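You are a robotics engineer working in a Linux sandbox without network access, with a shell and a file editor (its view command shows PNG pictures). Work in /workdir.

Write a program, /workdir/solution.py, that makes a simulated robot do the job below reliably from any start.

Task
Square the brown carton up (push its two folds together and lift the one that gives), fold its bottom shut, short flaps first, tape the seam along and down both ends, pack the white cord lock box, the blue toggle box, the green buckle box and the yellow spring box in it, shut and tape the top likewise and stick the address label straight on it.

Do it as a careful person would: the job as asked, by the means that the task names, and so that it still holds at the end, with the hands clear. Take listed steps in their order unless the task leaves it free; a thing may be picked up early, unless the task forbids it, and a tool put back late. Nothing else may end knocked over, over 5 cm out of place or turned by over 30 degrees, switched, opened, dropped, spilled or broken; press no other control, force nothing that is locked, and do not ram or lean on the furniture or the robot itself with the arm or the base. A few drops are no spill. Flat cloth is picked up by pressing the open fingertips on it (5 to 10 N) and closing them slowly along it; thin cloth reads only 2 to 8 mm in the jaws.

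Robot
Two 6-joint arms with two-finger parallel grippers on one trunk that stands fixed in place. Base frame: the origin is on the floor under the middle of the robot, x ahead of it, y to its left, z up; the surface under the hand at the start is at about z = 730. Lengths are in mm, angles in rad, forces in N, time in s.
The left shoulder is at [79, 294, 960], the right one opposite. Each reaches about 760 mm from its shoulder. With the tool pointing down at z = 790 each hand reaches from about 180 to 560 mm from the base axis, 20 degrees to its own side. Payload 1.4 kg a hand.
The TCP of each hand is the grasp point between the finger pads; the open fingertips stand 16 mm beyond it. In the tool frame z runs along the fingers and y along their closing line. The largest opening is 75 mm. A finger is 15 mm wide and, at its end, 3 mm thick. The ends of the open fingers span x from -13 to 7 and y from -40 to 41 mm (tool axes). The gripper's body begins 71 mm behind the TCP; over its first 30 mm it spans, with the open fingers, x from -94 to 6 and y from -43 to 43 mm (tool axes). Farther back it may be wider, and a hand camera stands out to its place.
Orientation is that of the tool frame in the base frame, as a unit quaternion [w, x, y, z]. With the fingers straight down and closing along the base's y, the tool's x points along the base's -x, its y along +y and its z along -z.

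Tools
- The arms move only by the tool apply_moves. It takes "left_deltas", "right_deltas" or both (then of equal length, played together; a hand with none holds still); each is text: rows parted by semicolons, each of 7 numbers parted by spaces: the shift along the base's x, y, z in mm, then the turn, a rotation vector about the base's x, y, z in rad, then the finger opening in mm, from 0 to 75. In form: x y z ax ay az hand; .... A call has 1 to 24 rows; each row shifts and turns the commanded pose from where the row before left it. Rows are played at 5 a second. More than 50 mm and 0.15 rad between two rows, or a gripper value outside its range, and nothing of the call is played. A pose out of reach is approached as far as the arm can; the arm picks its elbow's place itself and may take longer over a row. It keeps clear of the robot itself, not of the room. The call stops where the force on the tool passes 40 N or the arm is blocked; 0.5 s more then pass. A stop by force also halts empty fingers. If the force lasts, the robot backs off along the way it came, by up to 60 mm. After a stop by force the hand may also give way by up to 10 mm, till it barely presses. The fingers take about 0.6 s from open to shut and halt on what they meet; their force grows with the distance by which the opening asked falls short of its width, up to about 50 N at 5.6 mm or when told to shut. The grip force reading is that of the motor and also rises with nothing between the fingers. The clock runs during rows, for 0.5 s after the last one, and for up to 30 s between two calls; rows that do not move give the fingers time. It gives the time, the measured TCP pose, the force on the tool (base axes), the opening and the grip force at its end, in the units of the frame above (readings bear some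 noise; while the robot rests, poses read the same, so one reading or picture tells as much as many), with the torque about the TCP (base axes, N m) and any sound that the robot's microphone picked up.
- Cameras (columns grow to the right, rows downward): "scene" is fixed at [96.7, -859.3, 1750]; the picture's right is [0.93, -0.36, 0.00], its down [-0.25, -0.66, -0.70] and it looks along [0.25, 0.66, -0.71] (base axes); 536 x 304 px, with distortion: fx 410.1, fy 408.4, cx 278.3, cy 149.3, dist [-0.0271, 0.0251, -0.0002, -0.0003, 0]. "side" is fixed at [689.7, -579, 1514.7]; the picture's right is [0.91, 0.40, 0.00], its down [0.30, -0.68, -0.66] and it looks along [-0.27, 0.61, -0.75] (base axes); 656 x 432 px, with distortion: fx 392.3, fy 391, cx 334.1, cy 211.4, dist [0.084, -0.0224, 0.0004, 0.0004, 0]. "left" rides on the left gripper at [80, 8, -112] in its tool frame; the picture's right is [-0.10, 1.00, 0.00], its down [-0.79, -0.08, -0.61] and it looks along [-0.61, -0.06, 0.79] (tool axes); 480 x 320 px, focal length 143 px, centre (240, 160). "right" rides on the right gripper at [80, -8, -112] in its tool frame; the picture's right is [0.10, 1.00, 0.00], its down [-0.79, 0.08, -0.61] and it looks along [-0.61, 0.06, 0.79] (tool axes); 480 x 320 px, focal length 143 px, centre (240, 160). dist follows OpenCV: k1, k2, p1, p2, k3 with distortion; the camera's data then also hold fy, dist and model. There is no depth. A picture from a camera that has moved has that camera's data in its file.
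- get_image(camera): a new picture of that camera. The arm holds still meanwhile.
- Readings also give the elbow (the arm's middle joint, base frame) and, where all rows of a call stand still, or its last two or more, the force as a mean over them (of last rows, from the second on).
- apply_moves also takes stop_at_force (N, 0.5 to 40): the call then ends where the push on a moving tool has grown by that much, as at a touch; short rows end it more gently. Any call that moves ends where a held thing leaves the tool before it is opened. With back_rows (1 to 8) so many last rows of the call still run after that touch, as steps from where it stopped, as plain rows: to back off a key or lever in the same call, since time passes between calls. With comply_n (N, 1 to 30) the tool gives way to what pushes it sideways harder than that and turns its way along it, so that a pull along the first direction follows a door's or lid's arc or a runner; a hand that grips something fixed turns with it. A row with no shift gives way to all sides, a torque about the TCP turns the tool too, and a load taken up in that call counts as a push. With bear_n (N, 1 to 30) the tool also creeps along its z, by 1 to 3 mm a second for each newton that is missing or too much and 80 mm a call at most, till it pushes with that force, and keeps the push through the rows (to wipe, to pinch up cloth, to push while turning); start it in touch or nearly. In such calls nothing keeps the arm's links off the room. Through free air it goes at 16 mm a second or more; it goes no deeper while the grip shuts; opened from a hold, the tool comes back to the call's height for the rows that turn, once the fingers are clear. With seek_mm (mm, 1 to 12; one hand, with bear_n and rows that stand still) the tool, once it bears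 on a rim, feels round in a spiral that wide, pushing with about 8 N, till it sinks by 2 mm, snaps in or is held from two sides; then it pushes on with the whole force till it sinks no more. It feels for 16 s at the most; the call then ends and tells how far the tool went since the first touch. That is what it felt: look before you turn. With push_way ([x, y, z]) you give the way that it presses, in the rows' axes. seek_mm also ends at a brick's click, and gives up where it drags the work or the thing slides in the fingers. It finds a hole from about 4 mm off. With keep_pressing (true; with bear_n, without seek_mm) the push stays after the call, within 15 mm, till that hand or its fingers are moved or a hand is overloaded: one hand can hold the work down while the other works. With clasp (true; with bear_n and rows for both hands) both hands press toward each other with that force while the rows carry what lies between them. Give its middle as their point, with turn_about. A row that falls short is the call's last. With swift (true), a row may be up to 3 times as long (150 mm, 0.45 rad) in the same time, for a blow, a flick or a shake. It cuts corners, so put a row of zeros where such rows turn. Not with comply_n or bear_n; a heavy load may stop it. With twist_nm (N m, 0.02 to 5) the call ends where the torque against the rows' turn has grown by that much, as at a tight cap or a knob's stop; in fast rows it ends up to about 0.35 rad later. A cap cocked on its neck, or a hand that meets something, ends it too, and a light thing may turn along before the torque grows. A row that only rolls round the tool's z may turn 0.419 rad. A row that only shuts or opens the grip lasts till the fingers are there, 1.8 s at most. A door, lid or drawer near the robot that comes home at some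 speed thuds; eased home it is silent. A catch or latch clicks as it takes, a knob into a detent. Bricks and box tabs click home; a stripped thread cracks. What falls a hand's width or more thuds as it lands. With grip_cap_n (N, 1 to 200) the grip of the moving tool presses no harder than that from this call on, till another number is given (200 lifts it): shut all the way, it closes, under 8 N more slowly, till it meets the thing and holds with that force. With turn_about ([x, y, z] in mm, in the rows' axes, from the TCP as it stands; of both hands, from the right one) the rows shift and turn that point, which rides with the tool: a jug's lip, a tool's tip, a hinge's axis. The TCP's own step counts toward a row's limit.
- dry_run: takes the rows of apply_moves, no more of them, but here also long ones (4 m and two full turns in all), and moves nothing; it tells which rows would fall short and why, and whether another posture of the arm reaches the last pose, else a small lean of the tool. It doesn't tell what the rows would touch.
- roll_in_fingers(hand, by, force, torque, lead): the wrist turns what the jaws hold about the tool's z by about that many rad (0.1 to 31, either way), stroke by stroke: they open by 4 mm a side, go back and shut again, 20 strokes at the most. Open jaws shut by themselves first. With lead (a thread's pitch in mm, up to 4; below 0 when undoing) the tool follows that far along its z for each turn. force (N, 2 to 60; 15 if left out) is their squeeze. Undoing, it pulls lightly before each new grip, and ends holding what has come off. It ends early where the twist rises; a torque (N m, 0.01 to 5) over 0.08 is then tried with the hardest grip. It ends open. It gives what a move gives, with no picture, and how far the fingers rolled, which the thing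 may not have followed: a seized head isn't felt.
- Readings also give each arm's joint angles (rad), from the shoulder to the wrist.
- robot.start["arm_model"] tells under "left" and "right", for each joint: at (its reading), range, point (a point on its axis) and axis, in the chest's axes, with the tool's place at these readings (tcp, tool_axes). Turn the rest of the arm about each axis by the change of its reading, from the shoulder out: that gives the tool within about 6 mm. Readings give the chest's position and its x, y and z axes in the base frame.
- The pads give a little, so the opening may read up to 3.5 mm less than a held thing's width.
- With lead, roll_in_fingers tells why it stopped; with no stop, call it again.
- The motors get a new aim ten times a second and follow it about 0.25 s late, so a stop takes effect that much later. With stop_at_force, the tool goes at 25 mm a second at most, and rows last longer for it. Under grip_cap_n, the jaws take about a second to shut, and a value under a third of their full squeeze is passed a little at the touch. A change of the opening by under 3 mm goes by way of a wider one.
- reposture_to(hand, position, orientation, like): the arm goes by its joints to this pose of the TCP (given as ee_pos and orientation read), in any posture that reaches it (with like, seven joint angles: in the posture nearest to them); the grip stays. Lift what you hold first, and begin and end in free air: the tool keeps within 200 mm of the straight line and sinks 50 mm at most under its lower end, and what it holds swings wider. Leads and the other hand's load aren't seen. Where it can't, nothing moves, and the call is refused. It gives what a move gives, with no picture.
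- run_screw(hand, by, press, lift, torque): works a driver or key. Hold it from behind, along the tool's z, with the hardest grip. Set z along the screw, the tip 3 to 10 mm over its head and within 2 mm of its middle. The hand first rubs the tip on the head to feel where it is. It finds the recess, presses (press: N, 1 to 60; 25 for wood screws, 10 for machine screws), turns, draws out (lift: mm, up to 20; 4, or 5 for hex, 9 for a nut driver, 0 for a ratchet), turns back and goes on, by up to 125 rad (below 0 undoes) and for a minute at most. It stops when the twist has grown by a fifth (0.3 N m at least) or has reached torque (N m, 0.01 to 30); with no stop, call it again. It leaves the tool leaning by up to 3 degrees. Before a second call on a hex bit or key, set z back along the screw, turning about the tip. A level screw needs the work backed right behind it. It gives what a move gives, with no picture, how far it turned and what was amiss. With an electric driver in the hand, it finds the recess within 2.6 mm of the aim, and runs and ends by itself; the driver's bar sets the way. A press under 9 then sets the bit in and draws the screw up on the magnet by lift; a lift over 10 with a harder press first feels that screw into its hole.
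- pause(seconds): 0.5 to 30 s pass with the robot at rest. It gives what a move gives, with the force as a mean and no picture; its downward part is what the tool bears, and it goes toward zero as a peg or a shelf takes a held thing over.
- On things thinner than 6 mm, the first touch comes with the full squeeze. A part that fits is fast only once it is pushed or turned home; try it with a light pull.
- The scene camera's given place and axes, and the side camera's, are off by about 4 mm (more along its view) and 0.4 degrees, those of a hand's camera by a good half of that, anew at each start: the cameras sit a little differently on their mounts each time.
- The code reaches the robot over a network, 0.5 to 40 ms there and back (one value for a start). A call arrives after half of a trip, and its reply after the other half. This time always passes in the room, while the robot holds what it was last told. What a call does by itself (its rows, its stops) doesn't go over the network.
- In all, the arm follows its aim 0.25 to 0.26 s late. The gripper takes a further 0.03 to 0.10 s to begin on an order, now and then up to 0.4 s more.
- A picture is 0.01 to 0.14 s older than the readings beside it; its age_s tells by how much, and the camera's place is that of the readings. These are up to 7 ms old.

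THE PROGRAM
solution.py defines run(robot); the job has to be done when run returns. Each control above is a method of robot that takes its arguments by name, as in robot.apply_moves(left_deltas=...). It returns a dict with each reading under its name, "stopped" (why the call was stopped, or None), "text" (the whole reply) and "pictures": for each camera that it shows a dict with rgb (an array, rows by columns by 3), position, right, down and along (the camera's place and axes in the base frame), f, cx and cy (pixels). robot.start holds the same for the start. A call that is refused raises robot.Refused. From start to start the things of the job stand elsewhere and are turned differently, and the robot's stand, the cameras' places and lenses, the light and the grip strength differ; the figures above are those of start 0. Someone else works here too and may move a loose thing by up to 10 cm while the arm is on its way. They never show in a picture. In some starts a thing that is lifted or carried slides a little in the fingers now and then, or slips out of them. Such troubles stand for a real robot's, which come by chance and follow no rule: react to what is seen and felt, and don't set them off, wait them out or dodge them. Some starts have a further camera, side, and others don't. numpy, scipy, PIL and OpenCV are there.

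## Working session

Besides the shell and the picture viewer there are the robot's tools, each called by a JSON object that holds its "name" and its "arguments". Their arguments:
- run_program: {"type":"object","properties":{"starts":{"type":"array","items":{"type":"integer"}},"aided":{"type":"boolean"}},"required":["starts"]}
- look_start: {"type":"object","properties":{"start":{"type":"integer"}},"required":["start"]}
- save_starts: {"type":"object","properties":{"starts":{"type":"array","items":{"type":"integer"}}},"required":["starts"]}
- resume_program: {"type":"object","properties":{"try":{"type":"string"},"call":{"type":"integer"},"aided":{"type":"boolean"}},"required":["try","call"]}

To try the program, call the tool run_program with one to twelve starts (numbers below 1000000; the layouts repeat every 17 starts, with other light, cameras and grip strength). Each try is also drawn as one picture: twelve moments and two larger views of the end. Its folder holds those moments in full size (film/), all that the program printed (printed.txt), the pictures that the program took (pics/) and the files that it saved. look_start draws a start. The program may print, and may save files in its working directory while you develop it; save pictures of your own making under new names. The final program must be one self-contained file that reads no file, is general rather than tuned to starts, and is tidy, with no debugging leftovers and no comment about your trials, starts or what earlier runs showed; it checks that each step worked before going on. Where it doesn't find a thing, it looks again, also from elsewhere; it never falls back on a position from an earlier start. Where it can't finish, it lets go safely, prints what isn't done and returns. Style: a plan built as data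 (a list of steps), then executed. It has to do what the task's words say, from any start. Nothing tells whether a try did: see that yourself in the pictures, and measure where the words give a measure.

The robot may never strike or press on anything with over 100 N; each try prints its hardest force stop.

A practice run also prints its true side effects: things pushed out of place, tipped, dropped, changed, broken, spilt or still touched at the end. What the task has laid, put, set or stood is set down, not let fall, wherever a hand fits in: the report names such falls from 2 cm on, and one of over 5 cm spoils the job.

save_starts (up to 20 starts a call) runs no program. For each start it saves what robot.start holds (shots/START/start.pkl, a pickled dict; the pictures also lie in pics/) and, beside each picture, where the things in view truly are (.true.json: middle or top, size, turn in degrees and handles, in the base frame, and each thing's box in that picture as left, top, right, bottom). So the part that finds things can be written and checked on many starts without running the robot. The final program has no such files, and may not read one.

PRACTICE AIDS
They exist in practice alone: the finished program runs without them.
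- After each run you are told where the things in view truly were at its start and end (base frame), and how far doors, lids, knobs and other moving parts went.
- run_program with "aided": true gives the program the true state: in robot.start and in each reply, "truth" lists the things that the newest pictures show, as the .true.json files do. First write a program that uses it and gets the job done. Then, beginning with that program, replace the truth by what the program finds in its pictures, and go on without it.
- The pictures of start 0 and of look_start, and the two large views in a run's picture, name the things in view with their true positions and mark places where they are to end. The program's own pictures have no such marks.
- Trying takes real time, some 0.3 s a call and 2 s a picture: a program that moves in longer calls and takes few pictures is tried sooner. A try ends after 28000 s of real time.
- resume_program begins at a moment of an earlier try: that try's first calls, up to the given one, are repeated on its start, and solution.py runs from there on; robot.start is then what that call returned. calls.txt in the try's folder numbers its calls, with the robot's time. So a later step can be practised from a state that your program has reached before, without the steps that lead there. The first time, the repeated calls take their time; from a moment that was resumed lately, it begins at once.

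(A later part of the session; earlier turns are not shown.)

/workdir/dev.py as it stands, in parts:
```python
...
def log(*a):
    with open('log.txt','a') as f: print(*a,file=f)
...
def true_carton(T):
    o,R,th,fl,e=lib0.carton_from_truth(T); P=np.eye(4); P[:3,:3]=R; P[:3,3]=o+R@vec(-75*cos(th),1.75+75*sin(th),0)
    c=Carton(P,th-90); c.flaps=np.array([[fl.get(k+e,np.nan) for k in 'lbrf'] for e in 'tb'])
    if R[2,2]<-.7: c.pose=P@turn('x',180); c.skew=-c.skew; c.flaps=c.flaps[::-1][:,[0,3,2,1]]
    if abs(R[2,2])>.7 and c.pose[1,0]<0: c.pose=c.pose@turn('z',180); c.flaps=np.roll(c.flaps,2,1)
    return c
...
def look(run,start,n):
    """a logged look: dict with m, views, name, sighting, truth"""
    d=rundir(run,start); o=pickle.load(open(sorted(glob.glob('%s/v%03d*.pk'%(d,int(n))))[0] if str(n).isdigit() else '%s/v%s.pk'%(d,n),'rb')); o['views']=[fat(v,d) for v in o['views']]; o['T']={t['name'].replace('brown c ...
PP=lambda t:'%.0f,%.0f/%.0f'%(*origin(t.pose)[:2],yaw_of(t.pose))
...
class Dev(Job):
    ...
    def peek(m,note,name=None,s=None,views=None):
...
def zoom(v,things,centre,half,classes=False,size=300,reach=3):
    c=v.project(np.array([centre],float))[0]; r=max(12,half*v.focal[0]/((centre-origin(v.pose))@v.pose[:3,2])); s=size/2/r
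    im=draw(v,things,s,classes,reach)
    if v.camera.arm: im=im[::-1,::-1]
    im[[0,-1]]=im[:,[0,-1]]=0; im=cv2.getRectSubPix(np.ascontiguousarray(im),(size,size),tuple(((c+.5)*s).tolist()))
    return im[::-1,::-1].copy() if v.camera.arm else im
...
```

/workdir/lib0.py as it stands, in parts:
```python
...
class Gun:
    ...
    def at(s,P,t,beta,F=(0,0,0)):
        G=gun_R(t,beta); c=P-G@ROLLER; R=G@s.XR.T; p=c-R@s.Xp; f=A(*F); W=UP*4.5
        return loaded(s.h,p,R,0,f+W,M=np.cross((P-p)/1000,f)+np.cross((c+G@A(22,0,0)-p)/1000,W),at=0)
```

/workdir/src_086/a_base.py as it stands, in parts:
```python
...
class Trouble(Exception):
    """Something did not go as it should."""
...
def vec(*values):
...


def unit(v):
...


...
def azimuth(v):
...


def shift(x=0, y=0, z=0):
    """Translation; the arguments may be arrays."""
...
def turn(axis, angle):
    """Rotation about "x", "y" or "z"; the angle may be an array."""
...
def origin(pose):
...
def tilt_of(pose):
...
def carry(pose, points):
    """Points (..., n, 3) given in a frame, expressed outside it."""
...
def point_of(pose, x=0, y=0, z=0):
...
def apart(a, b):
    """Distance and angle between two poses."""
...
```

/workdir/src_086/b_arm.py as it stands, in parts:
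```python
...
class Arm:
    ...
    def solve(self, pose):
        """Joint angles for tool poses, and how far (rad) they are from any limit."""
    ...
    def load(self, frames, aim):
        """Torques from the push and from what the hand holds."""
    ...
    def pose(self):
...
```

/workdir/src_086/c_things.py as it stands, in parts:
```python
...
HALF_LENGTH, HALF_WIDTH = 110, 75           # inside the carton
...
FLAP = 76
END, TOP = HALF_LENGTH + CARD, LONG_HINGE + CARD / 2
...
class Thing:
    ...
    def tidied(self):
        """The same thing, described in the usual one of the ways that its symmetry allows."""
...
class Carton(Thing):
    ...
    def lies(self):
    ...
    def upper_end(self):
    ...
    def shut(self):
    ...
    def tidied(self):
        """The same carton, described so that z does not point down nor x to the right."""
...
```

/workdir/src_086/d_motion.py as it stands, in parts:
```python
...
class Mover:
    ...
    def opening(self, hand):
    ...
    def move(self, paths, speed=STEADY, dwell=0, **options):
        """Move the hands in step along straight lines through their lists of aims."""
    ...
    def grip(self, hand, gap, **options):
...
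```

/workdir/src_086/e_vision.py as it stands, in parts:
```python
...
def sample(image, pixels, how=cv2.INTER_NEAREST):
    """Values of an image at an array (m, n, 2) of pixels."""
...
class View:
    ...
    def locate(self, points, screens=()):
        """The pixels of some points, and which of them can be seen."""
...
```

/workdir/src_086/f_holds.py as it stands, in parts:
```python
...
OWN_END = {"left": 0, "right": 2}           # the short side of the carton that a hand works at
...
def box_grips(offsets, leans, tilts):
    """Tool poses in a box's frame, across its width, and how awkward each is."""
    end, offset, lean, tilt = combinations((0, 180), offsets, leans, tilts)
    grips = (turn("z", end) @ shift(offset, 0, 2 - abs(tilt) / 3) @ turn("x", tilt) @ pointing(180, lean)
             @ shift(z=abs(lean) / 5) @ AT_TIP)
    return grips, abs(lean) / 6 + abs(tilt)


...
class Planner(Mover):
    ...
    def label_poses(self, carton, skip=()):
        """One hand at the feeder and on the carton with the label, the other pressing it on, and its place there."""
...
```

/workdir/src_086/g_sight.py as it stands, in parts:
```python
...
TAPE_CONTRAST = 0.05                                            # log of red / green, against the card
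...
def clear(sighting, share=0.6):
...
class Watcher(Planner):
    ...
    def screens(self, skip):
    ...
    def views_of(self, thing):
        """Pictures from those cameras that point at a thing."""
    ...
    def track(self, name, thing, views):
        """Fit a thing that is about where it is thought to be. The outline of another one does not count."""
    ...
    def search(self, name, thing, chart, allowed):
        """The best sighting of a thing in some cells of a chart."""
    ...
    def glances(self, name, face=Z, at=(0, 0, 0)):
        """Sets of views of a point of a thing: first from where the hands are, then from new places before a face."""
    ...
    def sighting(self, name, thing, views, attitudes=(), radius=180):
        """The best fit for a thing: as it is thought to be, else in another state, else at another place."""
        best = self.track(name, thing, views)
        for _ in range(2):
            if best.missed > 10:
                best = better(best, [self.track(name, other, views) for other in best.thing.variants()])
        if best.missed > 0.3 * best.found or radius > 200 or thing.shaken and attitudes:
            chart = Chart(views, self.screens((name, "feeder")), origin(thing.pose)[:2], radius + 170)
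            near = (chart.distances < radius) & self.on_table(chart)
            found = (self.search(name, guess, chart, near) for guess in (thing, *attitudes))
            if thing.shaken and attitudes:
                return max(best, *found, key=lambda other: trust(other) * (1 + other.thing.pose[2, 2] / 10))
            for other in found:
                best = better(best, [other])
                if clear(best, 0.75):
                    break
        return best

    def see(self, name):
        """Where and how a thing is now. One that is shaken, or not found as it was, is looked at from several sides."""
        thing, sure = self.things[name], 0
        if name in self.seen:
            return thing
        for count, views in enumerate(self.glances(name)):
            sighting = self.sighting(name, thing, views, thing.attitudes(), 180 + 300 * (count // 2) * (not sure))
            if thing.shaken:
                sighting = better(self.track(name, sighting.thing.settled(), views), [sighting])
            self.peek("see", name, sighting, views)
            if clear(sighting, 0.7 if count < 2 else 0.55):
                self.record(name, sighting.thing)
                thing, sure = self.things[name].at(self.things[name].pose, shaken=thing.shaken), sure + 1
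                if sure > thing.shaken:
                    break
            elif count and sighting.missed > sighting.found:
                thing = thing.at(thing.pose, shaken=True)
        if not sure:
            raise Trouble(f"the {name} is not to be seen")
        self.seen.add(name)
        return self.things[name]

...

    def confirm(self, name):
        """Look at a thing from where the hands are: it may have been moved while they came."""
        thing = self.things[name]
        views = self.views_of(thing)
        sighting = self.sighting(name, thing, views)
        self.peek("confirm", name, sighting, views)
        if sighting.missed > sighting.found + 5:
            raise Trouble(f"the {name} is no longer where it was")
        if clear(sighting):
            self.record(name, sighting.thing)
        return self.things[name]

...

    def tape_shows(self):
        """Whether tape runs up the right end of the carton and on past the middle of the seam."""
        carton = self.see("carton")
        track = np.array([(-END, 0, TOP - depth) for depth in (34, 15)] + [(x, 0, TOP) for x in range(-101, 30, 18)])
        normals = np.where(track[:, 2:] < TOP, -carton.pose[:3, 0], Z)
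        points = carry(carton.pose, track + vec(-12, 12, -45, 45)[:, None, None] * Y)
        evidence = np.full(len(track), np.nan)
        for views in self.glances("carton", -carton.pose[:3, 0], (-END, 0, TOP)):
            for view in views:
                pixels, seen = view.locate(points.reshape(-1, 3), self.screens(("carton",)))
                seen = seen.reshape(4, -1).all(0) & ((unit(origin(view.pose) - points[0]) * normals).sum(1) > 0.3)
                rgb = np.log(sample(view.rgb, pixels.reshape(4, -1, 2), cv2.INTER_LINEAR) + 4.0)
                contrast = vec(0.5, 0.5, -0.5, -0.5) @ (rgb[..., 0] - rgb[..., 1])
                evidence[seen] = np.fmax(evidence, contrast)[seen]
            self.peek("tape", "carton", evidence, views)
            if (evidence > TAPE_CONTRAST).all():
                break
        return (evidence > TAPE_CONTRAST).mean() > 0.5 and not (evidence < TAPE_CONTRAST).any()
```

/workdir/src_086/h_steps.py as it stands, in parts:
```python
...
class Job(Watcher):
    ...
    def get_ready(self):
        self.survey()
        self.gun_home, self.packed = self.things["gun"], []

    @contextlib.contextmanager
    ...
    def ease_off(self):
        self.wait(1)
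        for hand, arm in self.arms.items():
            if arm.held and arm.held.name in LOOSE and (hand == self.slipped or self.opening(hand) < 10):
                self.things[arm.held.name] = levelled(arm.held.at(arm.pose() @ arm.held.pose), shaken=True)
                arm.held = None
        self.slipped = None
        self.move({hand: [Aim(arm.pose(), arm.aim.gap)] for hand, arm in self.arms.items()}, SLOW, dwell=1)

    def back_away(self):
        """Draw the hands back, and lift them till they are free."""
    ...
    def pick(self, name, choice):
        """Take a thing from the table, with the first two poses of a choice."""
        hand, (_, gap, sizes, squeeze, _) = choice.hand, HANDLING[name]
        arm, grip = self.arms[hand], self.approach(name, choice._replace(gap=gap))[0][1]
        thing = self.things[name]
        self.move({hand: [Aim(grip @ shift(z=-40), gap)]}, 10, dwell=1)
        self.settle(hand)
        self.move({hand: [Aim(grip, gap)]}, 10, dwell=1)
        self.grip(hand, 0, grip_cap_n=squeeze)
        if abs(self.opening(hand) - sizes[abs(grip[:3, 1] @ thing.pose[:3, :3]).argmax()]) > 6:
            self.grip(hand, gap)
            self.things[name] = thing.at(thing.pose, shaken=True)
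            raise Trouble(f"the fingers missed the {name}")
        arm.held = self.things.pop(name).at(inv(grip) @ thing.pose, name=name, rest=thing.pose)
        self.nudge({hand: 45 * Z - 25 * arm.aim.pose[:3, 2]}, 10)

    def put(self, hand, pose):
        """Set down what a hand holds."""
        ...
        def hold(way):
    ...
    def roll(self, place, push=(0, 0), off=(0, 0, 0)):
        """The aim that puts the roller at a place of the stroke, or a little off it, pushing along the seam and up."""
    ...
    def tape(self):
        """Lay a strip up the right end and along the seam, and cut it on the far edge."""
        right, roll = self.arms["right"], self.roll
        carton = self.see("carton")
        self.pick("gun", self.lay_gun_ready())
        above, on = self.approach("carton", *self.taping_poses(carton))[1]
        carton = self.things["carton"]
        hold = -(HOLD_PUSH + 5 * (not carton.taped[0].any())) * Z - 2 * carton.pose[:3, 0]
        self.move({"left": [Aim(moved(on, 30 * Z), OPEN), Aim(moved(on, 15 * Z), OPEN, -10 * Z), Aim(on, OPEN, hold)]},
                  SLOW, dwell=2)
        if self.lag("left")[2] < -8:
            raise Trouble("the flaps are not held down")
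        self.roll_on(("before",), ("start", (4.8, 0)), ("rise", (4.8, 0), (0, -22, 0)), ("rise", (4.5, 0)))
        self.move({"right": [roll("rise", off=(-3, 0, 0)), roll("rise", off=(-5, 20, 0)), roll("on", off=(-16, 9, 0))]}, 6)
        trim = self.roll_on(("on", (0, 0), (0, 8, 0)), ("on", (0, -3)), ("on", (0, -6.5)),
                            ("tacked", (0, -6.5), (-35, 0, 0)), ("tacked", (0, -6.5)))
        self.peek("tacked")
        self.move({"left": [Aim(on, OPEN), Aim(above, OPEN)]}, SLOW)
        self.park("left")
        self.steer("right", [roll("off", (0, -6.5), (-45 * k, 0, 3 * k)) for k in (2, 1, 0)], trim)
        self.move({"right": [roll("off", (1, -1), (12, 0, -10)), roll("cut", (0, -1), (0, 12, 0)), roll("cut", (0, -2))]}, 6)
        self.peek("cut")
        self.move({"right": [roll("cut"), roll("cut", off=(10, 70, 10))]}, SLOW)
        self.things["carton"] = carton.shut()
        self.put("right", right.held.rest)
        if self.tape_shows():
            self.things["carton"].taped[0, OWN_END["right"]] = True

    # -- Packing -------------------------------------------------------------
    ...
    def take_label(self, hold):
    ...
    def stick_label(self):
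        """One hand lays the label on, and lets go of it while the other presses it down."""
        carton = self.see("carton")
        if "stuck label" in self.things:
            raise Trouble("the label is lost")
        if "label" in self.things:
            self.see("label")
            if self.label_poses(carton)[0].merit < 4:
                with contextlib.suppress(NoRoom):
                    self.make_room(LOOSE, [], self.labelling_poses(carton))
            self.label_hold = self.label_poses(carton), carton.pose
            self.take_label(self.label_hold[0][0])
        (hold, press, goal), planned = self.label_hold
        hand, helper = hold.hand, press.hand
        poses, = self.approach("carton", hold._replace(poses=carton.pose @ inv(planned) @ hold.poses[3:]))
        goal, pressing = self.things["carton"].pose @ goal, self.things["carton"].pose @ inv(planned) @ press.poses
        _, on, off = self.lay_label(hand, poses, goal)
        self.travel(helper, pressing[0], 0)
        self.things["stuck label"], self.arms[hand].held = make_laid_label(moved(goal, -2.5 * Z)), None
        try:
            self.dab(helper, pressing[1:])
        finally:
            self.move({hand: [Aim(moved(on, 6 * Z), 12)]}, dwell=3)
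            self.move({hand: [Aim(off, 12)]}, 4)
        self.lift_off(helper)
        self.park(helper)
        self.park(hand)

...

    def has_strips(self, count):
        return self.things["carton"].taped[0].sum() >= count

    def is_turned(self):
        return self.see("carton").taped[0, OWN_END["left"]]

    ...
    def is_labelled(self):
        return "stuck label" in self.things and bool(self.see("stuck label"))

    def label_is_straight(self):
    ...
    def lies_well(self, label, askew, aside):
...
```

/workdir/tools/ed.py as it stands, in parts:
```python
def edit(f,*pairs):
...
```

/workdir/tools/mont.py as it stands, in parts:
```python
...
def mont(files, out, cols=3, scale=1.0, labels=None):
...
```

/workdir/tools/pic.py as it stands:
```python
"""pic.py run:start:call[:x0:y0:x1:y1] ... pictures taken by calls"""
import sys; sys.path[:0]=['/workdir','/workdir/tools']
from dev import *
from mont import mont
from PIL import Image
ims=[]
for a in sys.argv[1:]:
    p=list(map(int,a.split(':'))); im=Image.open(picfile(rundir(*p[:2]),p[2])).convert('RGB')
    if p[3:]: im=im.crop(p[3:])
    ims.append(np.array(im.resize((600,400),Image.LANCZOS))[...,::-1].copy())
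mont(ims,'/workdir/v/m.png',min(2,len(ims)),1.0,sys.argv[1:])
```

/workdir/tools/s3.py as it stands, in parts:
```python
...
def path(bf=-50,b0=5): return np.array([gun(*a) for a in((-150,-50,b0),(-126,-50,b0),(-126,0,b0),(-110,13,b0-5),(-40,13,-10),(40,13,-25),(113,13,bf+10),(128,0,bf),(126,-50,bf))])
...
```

```bash
cd /workdir && python tools/pic.py 86:59:941 86:59:942 86:59:953 86:59:954; cat > /tmp/a.py <<'EOF'
import sys; sys.path[:0]=['/workdir','/workdir/tools']
from dev import *
for r in (83,85,86):
 for d in sorted(glob.glob('runs/%03d_start*'%r)):
  if not os.path.exists(d+'/step25.pk'): continue
  m=pickle.load(open(d+'/step25.pk','rb'))['m']; (hold,press,goal),pl=m.label_hold
  f=sorted(glob.glob(d+'/v*labc.pk'))[-1]; o=pickle.load(open(f,'rb')); L=o['m'].things['label']; s=o['sighting']; t=[t for t in o['truth'] if t['name']=='address label'][0]
  P=inv(L.pose)@hold.poses[1]; l=[x for x in open(d+'/log.txt') if 'laid' in x]
  print(d[5:],hold.hand,'merit %.0f'%hold.merit,'lean %.0f veer %.0f'%(180-tilt_of(P),azimuth(P[:3,2])),'err',(origin(s.thing.pose)-t['centre']).round(),PP(L),'base',(origin(m.arms[hold.hand].base)-origin(ARM_BASE[hold.hand])).round(),[x.split()[4] for x in l])
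EOF
python /tmp/a.py
```

```text
083_start23 right merit 23 lean 68 veer -15 err [ 1. -3.  0.] 624,-277/-14 base [ 1. -2.  0.] ['45/0']
083_start28 left merit 23 lean 68 veer 0 err [10. -1.  0.] 635,-162/-19 base [ 2.  3. -2.] ['46/5', '32/31']
083_start33 right merit 15 lean 60 veer -30 err [6. 2. 0.] 709,-303/18 base [ 7. -4. -1.] ['36/13', '34/11']
083_start34 right merit 20 lean 68 veer -0 err [ 5. -4.  0.] 642,-320/-16 base [19. -2. -3.] ['32/1']
083_start35 right merit 23 lean 68 veer -0 err [7. 0. 0.] 699,-257/0 base [ 2.  0. -2.] ['40/1']
083_start39 right merit 23 lean 68 veer 15 err [11. -3.  0.] 803,-238/-26 base [10. -0. -1.] ['38/2', '37/3']
083_start41 right merit 18 lean 68 veer -30 err [-4. -1.  0.] 604,-335/36 base [10. -2.  2.] ['60/11', '52/11']
083_start43 right merit 23 lean 68 veer 0 err [0. 1. 0.] 685,-300/-1 base [-6.  2. -3.] ['53/5']
085_start37 right merit 16 lean 68 veer -60 err [ 1. -3.  0.] 634,-310/37 base [-4. -5.  0.] ['22/16']
085_start38 right merit 23 lean 68 veer 0 err [12. -2.  0.] 653,-358/0 base [-4.  2. -1.] ['23/3']
085_start44 right merit 8 lean 68 veer 0 err [ 6. -6.  0.] 684,-241/-17 base [ 9. -1. -3.] ['21/4']
085_start45 left merit 23 lean 68 veer -0 err [13.  2.  0.] 638,-158/-21 base [ 4.  4. -1.] ['38/0']
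085_start46 right merit 18 lean 60 veer -0 err [-1.  0.  0.] 542,-306/0 base [ 5. -2. -0.] ['47/0']
085_start47 right merit 17 lean 60 veer 0 err [ 3. -2.  0.] 620,-327/-21 base [ 7. -2. -6.] ['53/2']
086_start50 right merit 23 lean 68 veer -0 err [ 4. -1.  0.] 708,-305/18 base [ 7. -2. -0.] ['32/0']
086_start52 right merit 23 lean 68 veer -0 err [1. 0. 0.] 693,-257/0 base [-3.  1. -4.] ['62/6']
086_start54 right merit 13 lean 68 veer -30 err [-0. -3.  0.] 632,-309/36 base [-6. -6.  2.] ['49/28']
086_start55 right merit 23 lean 68 veer 0 err [15.  0.  0.] 656,-356/1 base [ 0.  1. -1.] ['22/3']
086_start56 right merit 23 lean 68 veer 15 err [11. -4.  0.] 801,-241/-26 base [11. -2. -1.] ['40/3']
086_start57 right merit 15 lean 60 veer 0 err [ 5. -5.  0.] 626,-279/-14 base [ 1. -3.  2.] ['21/1']
086_start58 right merit 21 lean 60 veer -60 err [-1. -1.  0.] 605,-336/36 base [10. -1. -4.] ['42/17']
086_start59 left merit 21 lean 68 veer -15 err [ 5. -3.  0.] 539,-266/-19 base [-6. -0. -2.] ['4/10']
086_start60 right merit 13 lean 68 veer -30 err [-0. -1.  0.] 684,-302/-1 base [-8.  1.  3.] ['60/11']
086_start65 right merit 21 lean 68 veer 15 err [14. -2.  0.] 758,-165/-25 base [-8. -2. -1.] ['41/3']
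```

View /workdir/v/m.png

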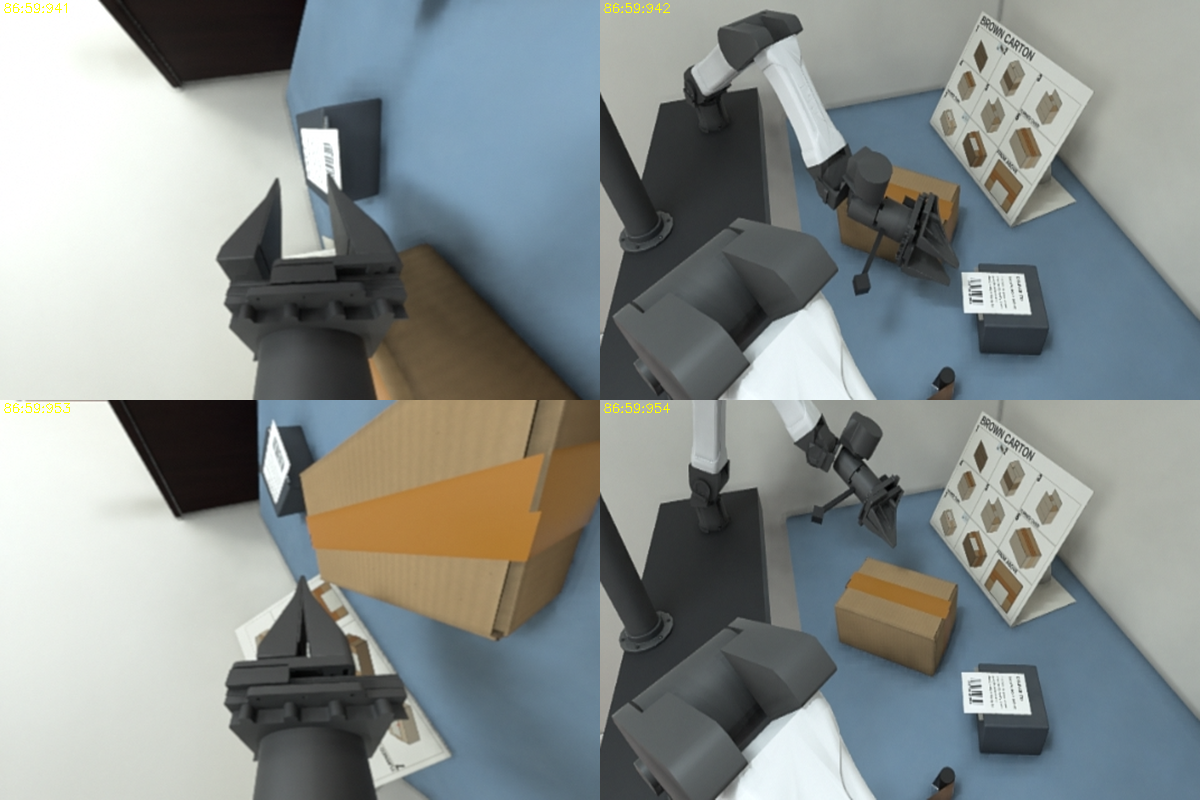

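```bash
cd /workdir && cat tools/lh; tools/lh 86 65 630 672 zzz | cut -c1-150; tools/lh 86 55 568 582 zzz | cut -c1-150;  tools/lh 86 52 718 760 zzz | cut -c1-150; tools/lh 86 57 470 488 zzz | cut -c1-150;  tools/lh 86 57 539 548 zzz | cut -c1-150; sed -n '478,487p;540,548p' runs/086_start57/calls.txt | tr '\n' ';'; echo; sed -n '630,643p' runs/086_start65/calls.txt | tr '\n' ';'; grep -c "fingers missed" runs/08[0-6]_start*/log.txt | grep -v ':0'
```

```text
#!/bin/bash
# lh run start from to [exclude pattern]: very compact log
/workdir/tools/lg $1 $2 . $3 $4 | grep -vE "${5:-steer|confirm (gun|blue|yellow|green|white)|see gun}" | sed -E 's/confirm carton/cc/; s/see carton/sc/; s/ real .*//; s/ d[0-9.]+ / /; s/ \[90 90 90 90\]//; s/; the commanded pose.*//' | cut -c1-150
#630 packed green 58/2 lrs 476,44/9 err [10 0 -2] 0.2 tilt 3
== 16 pack box 4 of 4 #630 1185s
#630 sc 181/3 lrs 469,105/100 sk-2 err [10 1 0] 0.2 sk-3
#630 see yellow 43/12 lrs 614,495/3 err [10 2 0] 0.5
#635 confirm yellow 52/8 lrs 617,498/3 err [13 5 0] -0.4
#642 TROUBLE pack box 4 of 4: the fingers missed the yellow spring box
#652 see yellow 84/11 lrs 617,495/3 err [12 2 0] -0.4
#657 see yellow 98/8 lrls 618,497/3 err [13 4 0] 0.4
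#658 sc 160/5 lrs 470,105/99 sk-2 err [11 0 0] -0.3 sk-3
#663 confirm yellow 54/6 lrs 620,498/3 err [15 5 0] -0.0
#669 TROUBLE pack box 4 of 4: the fingers missed the yellow spring box
#568 see yellow 79/9 rls 501,212/-37 err [8 3 0] 0.0
#573 confirm yellow 58/8 lrs 501,212/-37 err [8 3 0] -0.2
#580 TROUBLE pack box 3 of 4: the fingers missed the yellow spring box
#718 sc 112/0 lrs 433,61/101 sk-3 [90 50 90 51] err [-2 1 0] 0.2 sk-2 fl[100 52 88 51]
== 20 lay the tape gun ready #718 1258s
#718 see gun 0/8 s 397,-424/75
#723 see gun 57/22 rs 366,-370/-37 err [-33 51 0] 68.3
#728 confirm gun 22/24 rs 368,-371/-36 err [-31 50 0] 69.4
#735 TROUBLE lay the tape gun ready: the fingers missed the gun
#744 see gun 88/39 lrs 398,-421/76 err [-1 0 0] 1.0
#748 see gun 136/55 lrrs 398,-422/75 err [-1 -1 0] 0.3
#753 see gun 196/61 lrrls 399,-422/75 err [0 -1 0] -0.2
#754 sc 51/2 lrs 434,65/102 sk-1 [90 50 90 50] err [-2 4 0] 1.1 sk-2 fl[100 52 88 51]
== 21 tape the top from one end #754 1319s
#754 clasp 460,-60/116 [30, 24]
#470 see blue 87/17 lrls 396,379/19 err [1 1 0] 0.1
#475 confirm blue 63/6 lrs 398,378/19 err [3 0 0] -0.5
#482 put blue 410,330/-0
 !! 486 stopped in row 1 (left hand): the force on the tool passed its limit at 40 N (the readings are from after the stop)
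 !! 486 stop left trail 21mm 3deg F[-1 0 3] push [0 0 0]
#486 TROUBLE pack box 2 of 4: the arm stopped (stopped in row 1 (left hand): the force on the tool passed its limit at 40 N (the readings are from aft
#539 sc 139/10 lrs 405,102/99 sk-2 [-3 0 -4 -1] err [0 -3 0] -0.3 sk-3
#539 see blue 39/14 lrs 427,277/3 err [2 -2 0] -0.7
#544 confirm blue 37/19 lrs 428,277/3 err [3 -2 0] -0.5
 !! 547 stopped in row 1 (left hand): the force on the tool passed its limit at 40 N (the readings are from after the stop)
 !! 547 stop left trail 10mm 1deg F[-1 0 4] push [0 0 0]
#547 TROUBLE pack box 2 of 4: the arm stopped (stopped in row 1 (left hand): the force on the tool passed its limit at 40 N (the readings are from aft
478 849.0 s apply_moves;479 849.9 s apply_moves;480 851.4 s apply_moves;481 854.7 s apply_moves;482 856.6 s apply_moves;483 858.1 s apply_moves;484 861.0 s apply_moves;485 862.1 s apply_moves;486 862.9 s apply_moves;487 864.4 s pause;540 957.5 s apply_moves;541 958.5 s pause;542 958.5 s get_image;543 958.5 s get_image;544 958.6 s get_image;545 960.4 s apply_moves;546 961.9 s apply_moves;547 963.0 s apply_moves;548 964.6 s pause;
630 1185.3 s get_image;631 1191.0 s apply_moves;632 1192.0 s pause;633 1192.0 s get_image;634 1192.1 s get_image;635 1192.1 s get_image;636 1193.6 s apply_moves;637 1194.6 s apply_moves;638 1195.5 s apply_moves;639 1196.4 s apply_moves;640 1198.2 s apply_moves;641 1202.4 s apply_moves;642 1204.2 s apply_moves;643 1205.7 s pause;runs/080_start17/log.txt:1
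runs/080_start22/log.txt:1
runs/080_start24/log.txt:1
runs/080_start30/log.txt:1
runs/083_start27/log.txt:1
runs/085_start49/log.txt:1
runs/086_start52/log.txt:1
runs/086_start55/log.txt:1
runs/086_start65/log.txt:4
```

```bash
cd /workdir && cat > /tmp/a.py <<'EOF'
import sys; sys.path[:0]=['/workdir','/workdir/tools']
from dev import *
from mont import mont
ims=[];L=[]
for r,s,f in ((86,65,'635yelc'),(86,65,'663yelc'),(86,65,'759yelc'),(86,55,'573yelc'),(86,57,'544bluc'),(86,57,'475bluc')):
    try: o=look(r,s,f)
    except Exception as e: print(e); continue
    m=o['m']; a=m.arms['left']; n=o['name']; t=o['sighting'].thing; T=o['T'][n]
    g=inv(m.things[n].pose)@a.aim.pose@inv(HOVER)
    print(s,f,'tip in box',point_of(g,-3,0,TIP).round(),'z axis',g[:3,2].round(2),'y',g[:3,1].round(2),'spare %.2f'%a.solve(a.aim.pose@inv(HOVER))[1],'q',a.solve(a.aim.pose@inv(HOVER))[0].round(2).tolist(),'off',a.offset.round(3).tolist(),(origin(a.base)-origin(ARM_BASE['left'])).round())
    for v in o['views']:
        w=m.track(n,t,[v]); print('   ',v.file,w.found,w.missed,(origin(w.thing.pose)-T['centre']).round())
    v=o['views'][0]; v.scr=[]; ims.append(zoom(v,[t],origin(t.pose),110,0,400)); L.append(str(s)+f)
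mont(ims,'/workdir/v/m.png',3,1.0,L)
EOF
python /tmp/a.py; for s in 55; do sed -n '574,581p' runs/086_start$s/calls.txt | tr '\n' ';'; done; echo; sed -n '664,670p;760,767p' runs/086_start65/calls.txt | tr '\n' ';'; grep -n "BOX_HALF =" src/*.py
```

```text
65 635yelc tip in box [-12.   1.  -8.] z axis [ 0.5  0.2 -0.8] y [0.  1.  0.3] spare 0.31 q [-0.28, 1.04, 1.27, 0.26, 1.69, -0.33] off [-0.001, -0.006, -0.008, -0.025, -0.006, 0.011] [ 1.  1. -1.]
    633_left 46 9 [13.  5.  0.]
    634_right 0 0 [13.  5.  0.]
    635_scene 0 0 [13.  5.  0.]
65 663yelc tip in box [-12.   1.  -8.] z axis [ 0.5  0.2 -0.8] y [0.  1.  0.3] spare 0.29 q [-0.28, 1.06, 1.24, 0.27, 1.69, -0.33] off [-0.001, -0.006, -0.008, -0.025, -0.006, 0.011] [ 1.  1. -1.]
    661_left 49 5 [15.  5.  0.]
    662_right 0 0 [15.  5.  0.]
    663_scene 0 0 [15.  5.  0.]
65 759yelc tip in box [-14.   1.  -4.] z axis [ 0.3  0.1 -0.9] y [0.  1.  0.1] spare 0.04 q [-0.3, 1.27, 0.72, 0.79, 1.61, -0.29] off [-0.001, -0.006, -0.008, -0.025, -0.006, 0.011] [ 1.  1. -1.]
    757_left 58 0 [12.  5.  0.]
    758_right 0 0 [12.  5.  0.]
    759_scene 4 0 [15.  3.  0.]
55 573yelc tip in box [-10.  -2.  -9.] z axis [ 0.6 -0.2 -0.7] y [ 0.   1.  -0.3] spare 0.86 q [-0.01, 0.71, 2.0, -0.03, 0.97, -0.41] off [-0.001, -0.001, -0.01, 0.022, 0.02, 0.003] [ 9. -1. -3.]
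    571_left 48 0 [8. 3. 0.]
    572_right 0 0 [8. 3. 0.]
    573_scene 18 6 [18.  7.  0.]
57 544bluc tip in box [-12.  -1.  -8.] z axis [ 0.5 -0.2 -0.8] y [ 0.   1.  -0.3] spare 0.56 q [-0.05, 0.45, 2.43, -0.28, 1.32, 0.14] off [-0.003, -0.015, -0.003, 0.007, -0.053, 0.004] [ 2.  2. -1.]
    542_left 36 5 [ 3. -2.  0.]
    543_right 0 0 [ 3. -2.  0.]
    544_scene 8 0 [-7. -2.  0.]
57 475bluc tip in box [ 3.  1. -8.] z axis [ 0.5  0.2 -0.8] y [0.  1.  0.3] spare 0.60 q [-0.04, 0.46, 2.38, -0.17, 1.94, 0.12] off [-0.003, -0.015, -0.003, 0.007, -0.053, 0.004] [ 2.  2. -1.]
    473_left 56 2 [4. 0. 0.]
    474_right 4 0 [1. 7. 0.]
    475_scene 2 3 [-1. 18.  0.]
574 971.3 s apply_moves;575 972.2 s apply_moves;576 973.2 s apply_moves;577 974.1 s apply_moves;578 975.8 s apply_moves;579 979.2 s apply_moves;580 980.9 s apply_moves;581 982.4 s pause;
664 1237.3 s apply_moves;665 1238.2 s apply_moves;666 1239.2 s apply_moves;667 1240.7 s apply_moves;668 1244.0 s apply_moves;669 1245.8 s apply_moves;670 1247.3 s pause;760 1400.0 s apply_moves;761 1400.9 s apply_moves;762 1401.9 s apply_moves;763 1402.8 s apply_moves;764 1404.6 s apply_moves;765 1408.7 s apply_moves;766 1411.0 s apply_moves;767 1415.8 s apply_moves;
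```

View /workdir/v/m.png

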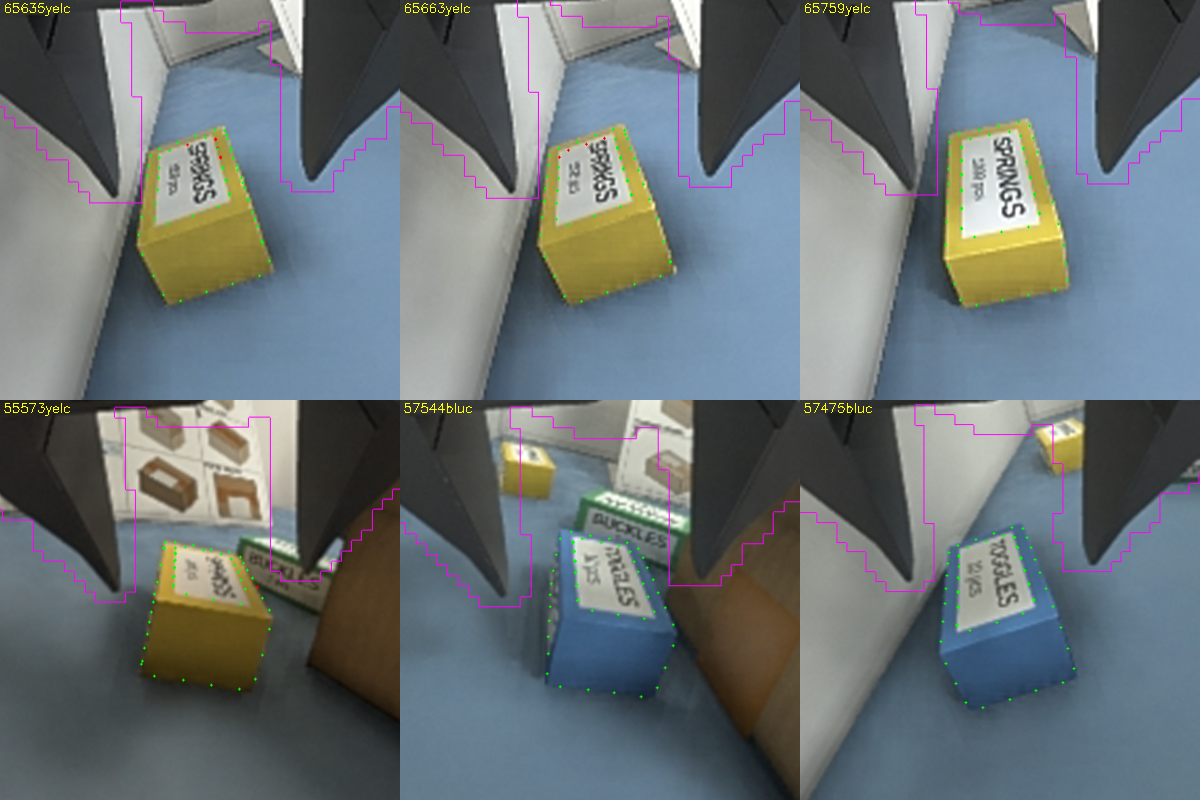

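```bash
cd /workdir && cat > /tmp/e.py <<'EOF'
import sys; sys.path.insert(0,'/workdir/tools')
from ed import edit
edit('f_holds.py',('''    return grips, abs(lean) / 6 + abs(tilt)
''','''    return grips, abs(lean) / 6 + 1.7 * abs(tilt)
'''))
s=open('/workdir/src/g_sight.py').read()
i=s.index('    def tape_shows(self):')
s=s[:i]+'''    def tape_contrast(self, pose, views):
        """How much redder than the card it looks up the -x wall of a carton and along the seam; nan where hidden."""
        track = np.array([(-END, 0, TOP - depth) for depth in (34, 15)] + [(x, 0, TOP) for x in range(-101, 30, 18)])
        normals = np.where(track[:, 2:] < TOP, -pose[:3, 0], pose[:3, 2])
        points = carry(pose, track + vec(-12, 12, -45, 45)[:, None, None] * Y)
        evidence = np.full(len(track), np.nan)
        for view in views:
            pixels, seen = view.locate(points.reshape(-1, 3), self.screens(("carton",)))
            seen = seen.reshape(4, -1).all(0) & ((unit(origin(view.pose) - points[0]) * normals).sum(1) > 0.3)
            rgb = np.log(sample(view.rgb, pixels.reshape(4, -1, 2), cv2.INTER_LINEAR) + 4.0)
            contrast = vec(0.5, 0.5, -0.5, -0.5) @ (rgb[..., 0] - rgb[..., 1])
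            evidence[seen] = np.fmax(evidence, contrast)[seen]
        return evidence

    def tape_shows(self):
        """Whether tape runs up the right end of the carton and on past the middle of the seam."""
        pose, evidence = self.see("carton").pose, np.nan
        for views in self.glances("carton", -pose[:3, 0], (-END, 0, TOP)):
            evidence = np.fmax(evidence, self.tape_contrast(pose, views))
            self.peek("tape", "carton", evidence, views)
            if (evidence > TAPE_CONTRAST).all():
                break
        return (evidence > TAPE_CONTRAST).mean() > 0.5 and not (evidence < TAPE_CONTRAST).any()
'''
open('/workdir/src/g_sight.py','w').write(s)
edit('h_steps.py',
('''        if abs(self.opening(hand) - sizes[abs(grip[:3, 1] @ thing.pose[:3, :3]).argmax()]) > 6:
''','''        if not -6 < self.opening(hand) - sizes[abs(grip[:3, 1] @ thing.pose[:3, :3]).argmax()] < 6 + 20 * abs(grip[2, 1]):
'''),
('''                arm.held = None
        self.slipped = None
''','''                arm.held = None
            elif not arm.held and abs(self.opening(hand) - arm.aim.gap) > 10:
                arm.aim = arm.aim._replace(gap=OPEN - 3)
        self.slipped = None
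'''),
('''for hand, arm in self.arms.items()}, SLOW, dwell=1)

    def back_away''','''for hand, arm in self.arms.items()}, SLOW, dwell=3)

    def back_away'''),
('''        self.move({"right": [roll("cut"), roll("cut", off=(10, 70, 10))]}, SLOW)
        self.things["carton"] = carton.shut()
        self.put("right", right.held.rest)
        if self.tape_shows():
            self.things["carton"].taped[0, OWN_END["right"]] = True
''','''        self.things["carton"], self.new_strip = carton.shut(), True
        self.move({"right": [roll("cut"), roll("cut", off=(12, 84, 12)), roll("cut", off=(12, 68, 16))]}, SLOW)
        self.put("right", right.held.rest)
'''),
('''        self.gun_home, self.packed = self.things["gun"], []
''','''        self.gun_home, self.packed, self.new_strip = self.things["gun"], [], False
'''),
('''    def has_strips(self, count):
''','''    def has_strips(self, count):
        if self.new_strip and self.tape_shows():
            self.things["carton"].taped[0, OWN_END["right"]] = True
        self.new_strip = False
'''),
('''            self.label_hold = self.label_poses(carton), carton.pose
            self.take_label(self.label_hold[0][0])
        (hold, press, goal), planned = self.label_hold
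''','''            self.label_hold = self.label_poses(carton), carton.pose, self.things["label"]
            self.take_label(self.label_hold[0][0])
        (hold, press, goal), planned, on_feeder = self.label_hold
'''),
('''hold.poses[3:]))
''','''hold.poses[3:]))
        if self.is_still_there("label", on_feeder):
            self.things["label"], self.arms[hand].held = on_feeder, None
            raise Trouble("the label has stayed on the feeder")
'''),
('''        return "stuck label" in self.things and bool(self.see("stuck label"))
''','''        return "stuck label" in self.things and self.lies_well(self.see("stuck label"), 45, HALF_WIDTH)
'''))
edit('g_sight.py',
('''    def confirm(self, name):
''','''    def is_still_there(self, name, thing):
        sighting = self.track(name, thing, self.views_of(thing))
        self.peek("there", name, sighting, self.views_of(thing))
        return clear(sighting) and sighting.found > 16 and apart(sighting.thing.pose, thing.pose)[0] < 20

    def confirm(self, name):
'''))
EOF
python /tmp/e.py; cat > /tmp/a.py <<'EOF'
import sys,re; sys.path[:0]=['/workdir','/workdir/tools']
from dev import *
r=int(sys.argv[1])
for d in sorted(glob.glob('runs/%03d_start*'%r)):
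    s=int(d.split('start')[1]); N={int(l.split()[1]):int(re.search(r'#(\d+)',l)[1]) for l in open(d+'/log.txt') if l.startswith('==')}
    if 13 not in N: continue
    out=[]
    for f in sorted(glob.glob(d+'/v*cars.pk')):
        n=int(re.findall(r'v(\d+)',f)[-1])
        if not N[11]<n<=N[13]+(0 if 14 in N else 110): continue
        o=look(r,s,os.path.basename(f)[1:-3]); m=o['m']; c=o['sighting'].thing
        for v in o['views']: v.camera=v.camera
        end=c.taped.any(1).argmax(); P=c.pose@turn('x',180*end); Q=P@shift(z=-FLAP)@turn('x',180)
        try: ok=norm(origin(true_carton(o['T']).pose-c.pose))<40
        except Exception: ok=None
        E=[np.concatenate([m.tape_contrast(p@turn('z',a),o['views']) for a in (0,180)]) for p in (P,Q)]
        out.append('%s%s '%('L' if c.lies() else c.ends[0][0],{True:'',False:'!WRONG',None:'?'}[None if ok is None else bool(ok)])+':'.join('%d/%d'%((e>0.1).sum(),(e<0.1).sum()) for e in E))
    print(r,s,' | '.join(out))
EOF
export OMP_NUM_THREADS=1; python /tmp/a.py 86 > /tmp/o1 2>&1 & python /tmp/a.py 85 > /tmp/o2 2>&1; wait; cat /tmp/o1 /tmp/o2; grep -n "^FLAP\|^TOP\|HINGE =\|FLAP =\|FLAP," src/a_base.py src/c_things.py
```

```text
86 50 b 20/0:0/4 | b 0/0:0/4 | L 0/0:0/4 | t 0/0:0/4
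86 51 b 15/0:0/4 | L 0/0:0/4 | t 0/0:0/20
86 52 b 19/0:0/4 | b 16/0:0/4 | L 0/0:0/4 | t 0/0:0/20
86 54 b 16/0:0/4 | L 0/0:0/4 | t 0/0:2/18
86 55 b 20/0:0/4 | b 8/0:0/4 | L 0/0:0/4 | t 0/0:0/16
86 56 b 19/0:0/4 | b 15/0:0/4 | L 0/0:0/4 | t 1/0:0/12
86 57 b 13/0:0/4 | L 0/0:0/4 | t 1/0:0/12
86 58 b 16/0:0/4 | L 0/0:0/4 | L 0/0:0/4 | t 1/0:1/19
86 59 b 20/0:0/4 | b 8/0:0/4 | L 0/0:0/4 | t 1/0:0/4
86 60 b 17/0:0/4 | L 12/3:0/4 | t 1/0:0/20
86 61 b 20/0:0/4 | b 13/0:0/4 | L 0/0:0/4 | L!WRONG 0/0:3/0 | L!WRONG 0/2:20/0 | t!WRONG 0/0:10/0 | t!WRONG 0/4:20/0 | t!WRONG 0/3:18/0
86 65 b 16/0:0/4 | L 0/0:0/4 | t 0/0:0/20
85 37 b 13/0:0/4 | L 0/0:0/4 | t 0/0:0/7
85 38 b 18/0:0/4 | b 0/0:0/4 | L 0/0:0/4 | t 0/0:0/4
85 44 b 20/0:0/4 | b 0/0:0/4 | L 0/0:0/4 | t 1/0:0/4
85 45 b 20/0:0/4 | b 17/0:0/2 | L 0/0:0/4 | t 0/0:1/19
85 46 b 16/0:0/2 | L 0/0:0/4 | t 0/0:0/16
85 47 b 18/0:0/3 | L 0/0:0/4 | t 0/0:3/17
85 49 b 20/0:0/4 | b 0/0:0/4 | b 18/1:0/4 | b 11/0:0/3 | b 17/0:0/4 | b 0/0:0/4 | b 20/0:0/4 | b 14/0:0/4 | L 0/0:0/4 | t 0/0:0/4
src/c_things.py:14:LONG_HINGE, SHORT_HINGE = 45.5, 42          # creases, from the carton's middle
src/c_things.py:15:FLAP = 76
```

```bash
cd /workdir && cat > /tmp/e.py <<'EOF'
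import sys; sys.path.insert(0,'/workdir/tools')
from ed import edit
edit('g_sight.py',
('''                if clear(best, 0.75):
                    break
        return best
''','''                if clear(best, 0.75):
                    break
        return best

    def right_way_round(self, name, sighting, views):
        """A carton that is open at one end has the same outline either way round, but its tape tells."""
        def votes(pose):
            evidence = [self.tape_contrast(pose @ turn("z", angle), views) for angle in (0, 180)]
            return np.nansum(np.sign(np.subtract(evidence, 2 * TAPE_CONTRAST)))

        carton = sighting.thing
        if name == "carton" and carton.taped.any() and (carton.flaps.max(1) < FOLDED).any():
            shut_end = turn("x", 180 * carton.taped.any(1).argmax())
            reverse = carton.pose @ shut_end @ shift(z=TOP - LONG_HINGE - FLAP) @ turn("x", 180)
            if votes(reverse) > max(votes(carton.pose @ shut_end), 0) + 2:
                return self.track(name, carton.at(reverse @ shut_end).tidied(), views)
        return sighting
'''),
('''            self.peek("see", name, sighting, views)
''','''            sighting = self.right_way_round(name, sighting, views)
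            self.peek("see", name, sighting, views)
'''),
('''        sighting = self.sighting(name, thing, views)
        self.peek("confirm"''','''        sighting = self.right_way_round(name, self.sighting(name, thing, views), views)
        self.peek("confirm"'''))
EOF
python /tmp/e.py; cat > /tmp/a.py <<'EOF'
import sys,re; sys.path[:0]=['/workdir','/workdir/tools']
from dev import *
r=int(sys.argv[1]); num=lambda f:int(re.findall(r'v(\d+)',f)[-1])
for d in sorted(glob.glob('runs/%03d_start*'%r)):
    s=int(d.split('start')[1]); N={int(l.split()[1]):int(re.search(r'#(\d+)',l)[1]) for l in open(d+'/log.txt') if l.startswith('==')}
    if 13 not in N: continue
    out=[];k=0
    for f in sorted(glob.glob(d+'/v*car[sc].pk'),key=num):
        n=num(f)
        if not N[9]<n<=N.get(18,N[13]+60): continue
        o=look(r,s,os.path.basename(f)[1:-3]); m=o['m']; w=m.right_way_round('carton',o['sighting'],o['views']); k+=1
        if w is not o['sighting']: out.append('%d flipped %d/%d %s %s'%(n,w.found,w.missed,origin(true_carton(o['T']).pose-w.thing.pose).round(),w.thing.upper_end()))
    F=sorted(glob.glob(d+'/v*labl.pk'),key=num)
    if F:
        f=max((f for f in glob.glob(d+'/v*carc.pk') if num(f)<num(F[0])),key=num); o=look(r,s,os.path.basename(f)[1:-3]); L=pickle.load(open(sorted(glob.glob(d+'/v*labc.pk'),key=num)[-1],'rb'))['sighting'].thing
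        w=o['m'].track('label',L,o['views']); out.append('feeder %d/%d %.0f'%(w.found,w.missed,apart(w.thing.pose,L.pose)[0]))
    print(r,s,k,' | '.join(out))
EOF
export OMP_NUM_THREADS=1; python /tmp/a.py 86 > /tmp/o1 2>&1 & python /tmp/a.py 85 > /tmp/o2 2>&1; wait; cat /tmp/o1 /tmp/o2; tools/lh 86 56 620 660; tools/lh 86 56 850 905 steer
```

```text
86 50 28 feeder 2/42 58
86 51 26 
86 52 26 feeder 0/60 0
86 54 22 feeder 0/71 0
86 55 27 feeder 0/26 0
86 56 28 feeder 4/42 52
86 57 33 feeder 4/49 22
86 58 33 feeder 15/58 26
86 59 23 feeder 59/0 2
86 60 22 feeder 12/57 27
86 61 18 471 flipped 122/2 [-3.  2. -0.] None | 481 flipped 219/8 [-3.  3. -0.] None | 488 flipped 152/6 [-3.  1. -0.] None | 495 flipped 139/15 [-2.  2. -0.] bottom | 542 flipped 145/9 [-3.  2. -0.] bottom
86 65 30 feeder 0/35 0
85 37 22 feeder 9/39 34
85 38 28 feeder 0/39 2
85 44 23 feeder 0/39 0
85 45 24 feeder 0/42 0
85 46 25 feeder 14/44 25
85 47 22 feeder 13/57 26
85 49 26 
#623 put yellow 410,420/0
#632 see yellow 81/2 lrs 408,420/0 err [5 2 0] 0.3
#637 moved gun 90/31 lrs 388,-401/-10 err [-29 33 0] -83.8
#637 TROUBLE pack box 4 of 4: the gun has moved
#650 sc 168/10 ls 415,17/99 sk-2 err [7 0 0] -0.6 sk-3
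#650 clasp 435,60/100 [30, 30]
#656 cc 141/10 lrs 414,18/100 sk-2 [1 0 -4 0] err [6 1 0] -0.0 sk-3
#856 sc 131/20 lrs 491,-9/48 sk-1 err [9 0 0] 0.1 sk-2 fl[100 90 90 90]
#856 clasp 470,-45/-52 [28, 24]
#864 cc 99/2 lrs 490,-9/48 sk-2 err [8 0 0] 0.5 sk-2 fl[nan 90 90 90]
#864 moved gun 70/14 lrs 395,-418/15
#864 TROUBLE turn the carton round: the gun has moved
#874 see gun 111/56 lrs 425,-437/72 err [5 -3 0] -1.1
#879 see gun 176/76 lrrs 427,-436/72 err [7 -2 0] -0.9
#883 see gun 221/87 lrrrs 426,-436/72 err [6 -2 0] -0.9
#884 sc 131/2 ls 489,-8/47 sk-2 err [8 0 0] -0.1 sk-2 fl[nan 90 90 90]
#884 clasp 470,-45/-52 [28, 24]
#892 cc 97/3 lrs 490,-9/48 sk-2 err [9 0 0] 0.4 sk-2 fl[nan 90 90 90]
#892 moved gun 77/13 lrs 395,-418/15
#892 TROUBLE turn the carton round: the gun has moved
#901 see gun 135/46 lrs 425,-437/72 err [5 -3 0] -0.6
#905 see gun 201/55 lrrs 426,-436/73 err [6 -2 0] -0.3
```

```bash
cd /workdir && cat > /tmp/a.py <<'EOF'
import sys,re; sys.path[:0]=['/workdir','/workdir/tools']
from dev import *
from mont import mont
ims=[];L=[]
for r,s,f in ((86,56,'637gunm'),(86,56,'864gunm'),(86,56,'874guns'),(86,52,'723guns')):
    o=look(r,s,f); m=o['m']; t=m.things['gun']; w=m.track('gun',t,o['views']); print(s,f,w.found,w.missed,w.doubt,PP(w.thing),[(v.file,*m.track('gun',t,[v])[1:3]) for v in o['views']])
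    for v in o['views']:
        if sum(m.track('gun',t,[v])[1:3])>25:
            v.scr=[]
            for c in (0,1): ims.append(zoom(v,[w.thing],origin(t.pose),200,c,300)); L.append(str(s)+v.file)
mont(ims[:12],'/workdir/v/m.png',4,1.0,L)
for f in sorted(glob.glob('runs/08[0-6]*/v*m.pk')):
    r,s=map(int,re.findall(r'\d+',f)[:2])
    try: o=look(r,s,os.path.basename(f)[1:-3]); m=o['m']; n=o['name']; t=m.things[n]; w=m.track(n,t,o['views']); T=o['T'].get(n)
    except Exception as e: continue
    print(r,s,os.path.basename(f),'track %d/%d by %.0f'%(w.found,w.missed,apart(w.thing.pose,t.pose)[0]),'new %d/%d'%o['sighting'][1:3],'true move',T and norm(origin(t.pose)-T['centre']).round())
EOF
python /tmp/a.py
```

```text
56 637gunm 93 47 1.0980615686150925 422,-436/73 [('635_left', 0, 0), ('636_right', 68, 22), ('637_scene', 25, 25)]
56 864gunm 70 32 7.74608265002273 424,-438/70 [('862_left', 44, 2), ('863_right', 0, 0), ('864_scene', 27, 24)]
56 874guns 85 47 3.338821899935016 394,-413/8 [('872_left', 29, 4), ('873_right', 68, 24), ('874_scene', 28, 1)]
52 723guns 57 41 1.4190842186384665 399,-422/77 [('722_right', 57, 32), ('723_scene', 0, 8)]
80 22 v087blum.pk track 4/15 by 5 new 22/2 true move 98.0
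80 29 v357grem.pk track 57/11 by 22 new 57/11 true move 27.0
85 38 v440yelm.pk track 0/28 by 0 new 19/0 true move 72.0
85 49 v248blum.pk track 32/9 by 24 new 32/9 true move 21.0
86 56 v429gunm.pk track 32/22 by 4 new 30/4 true move None
86 56 v637gunm.pk track 93/47 by 2 new 90/31 true move None
86 56 v864gunm.pk track 70/32 by 3 new 70/14 true move None
86 56 v892gunm.pk track 71/35 by 5 new 77/13 true move None
86 57 v557blum.pk track 12/49 by 25 new 12/49 true move 312.0
86 59 v381gunm.pk track 138/39 by 24 new 138/39 true move None
```

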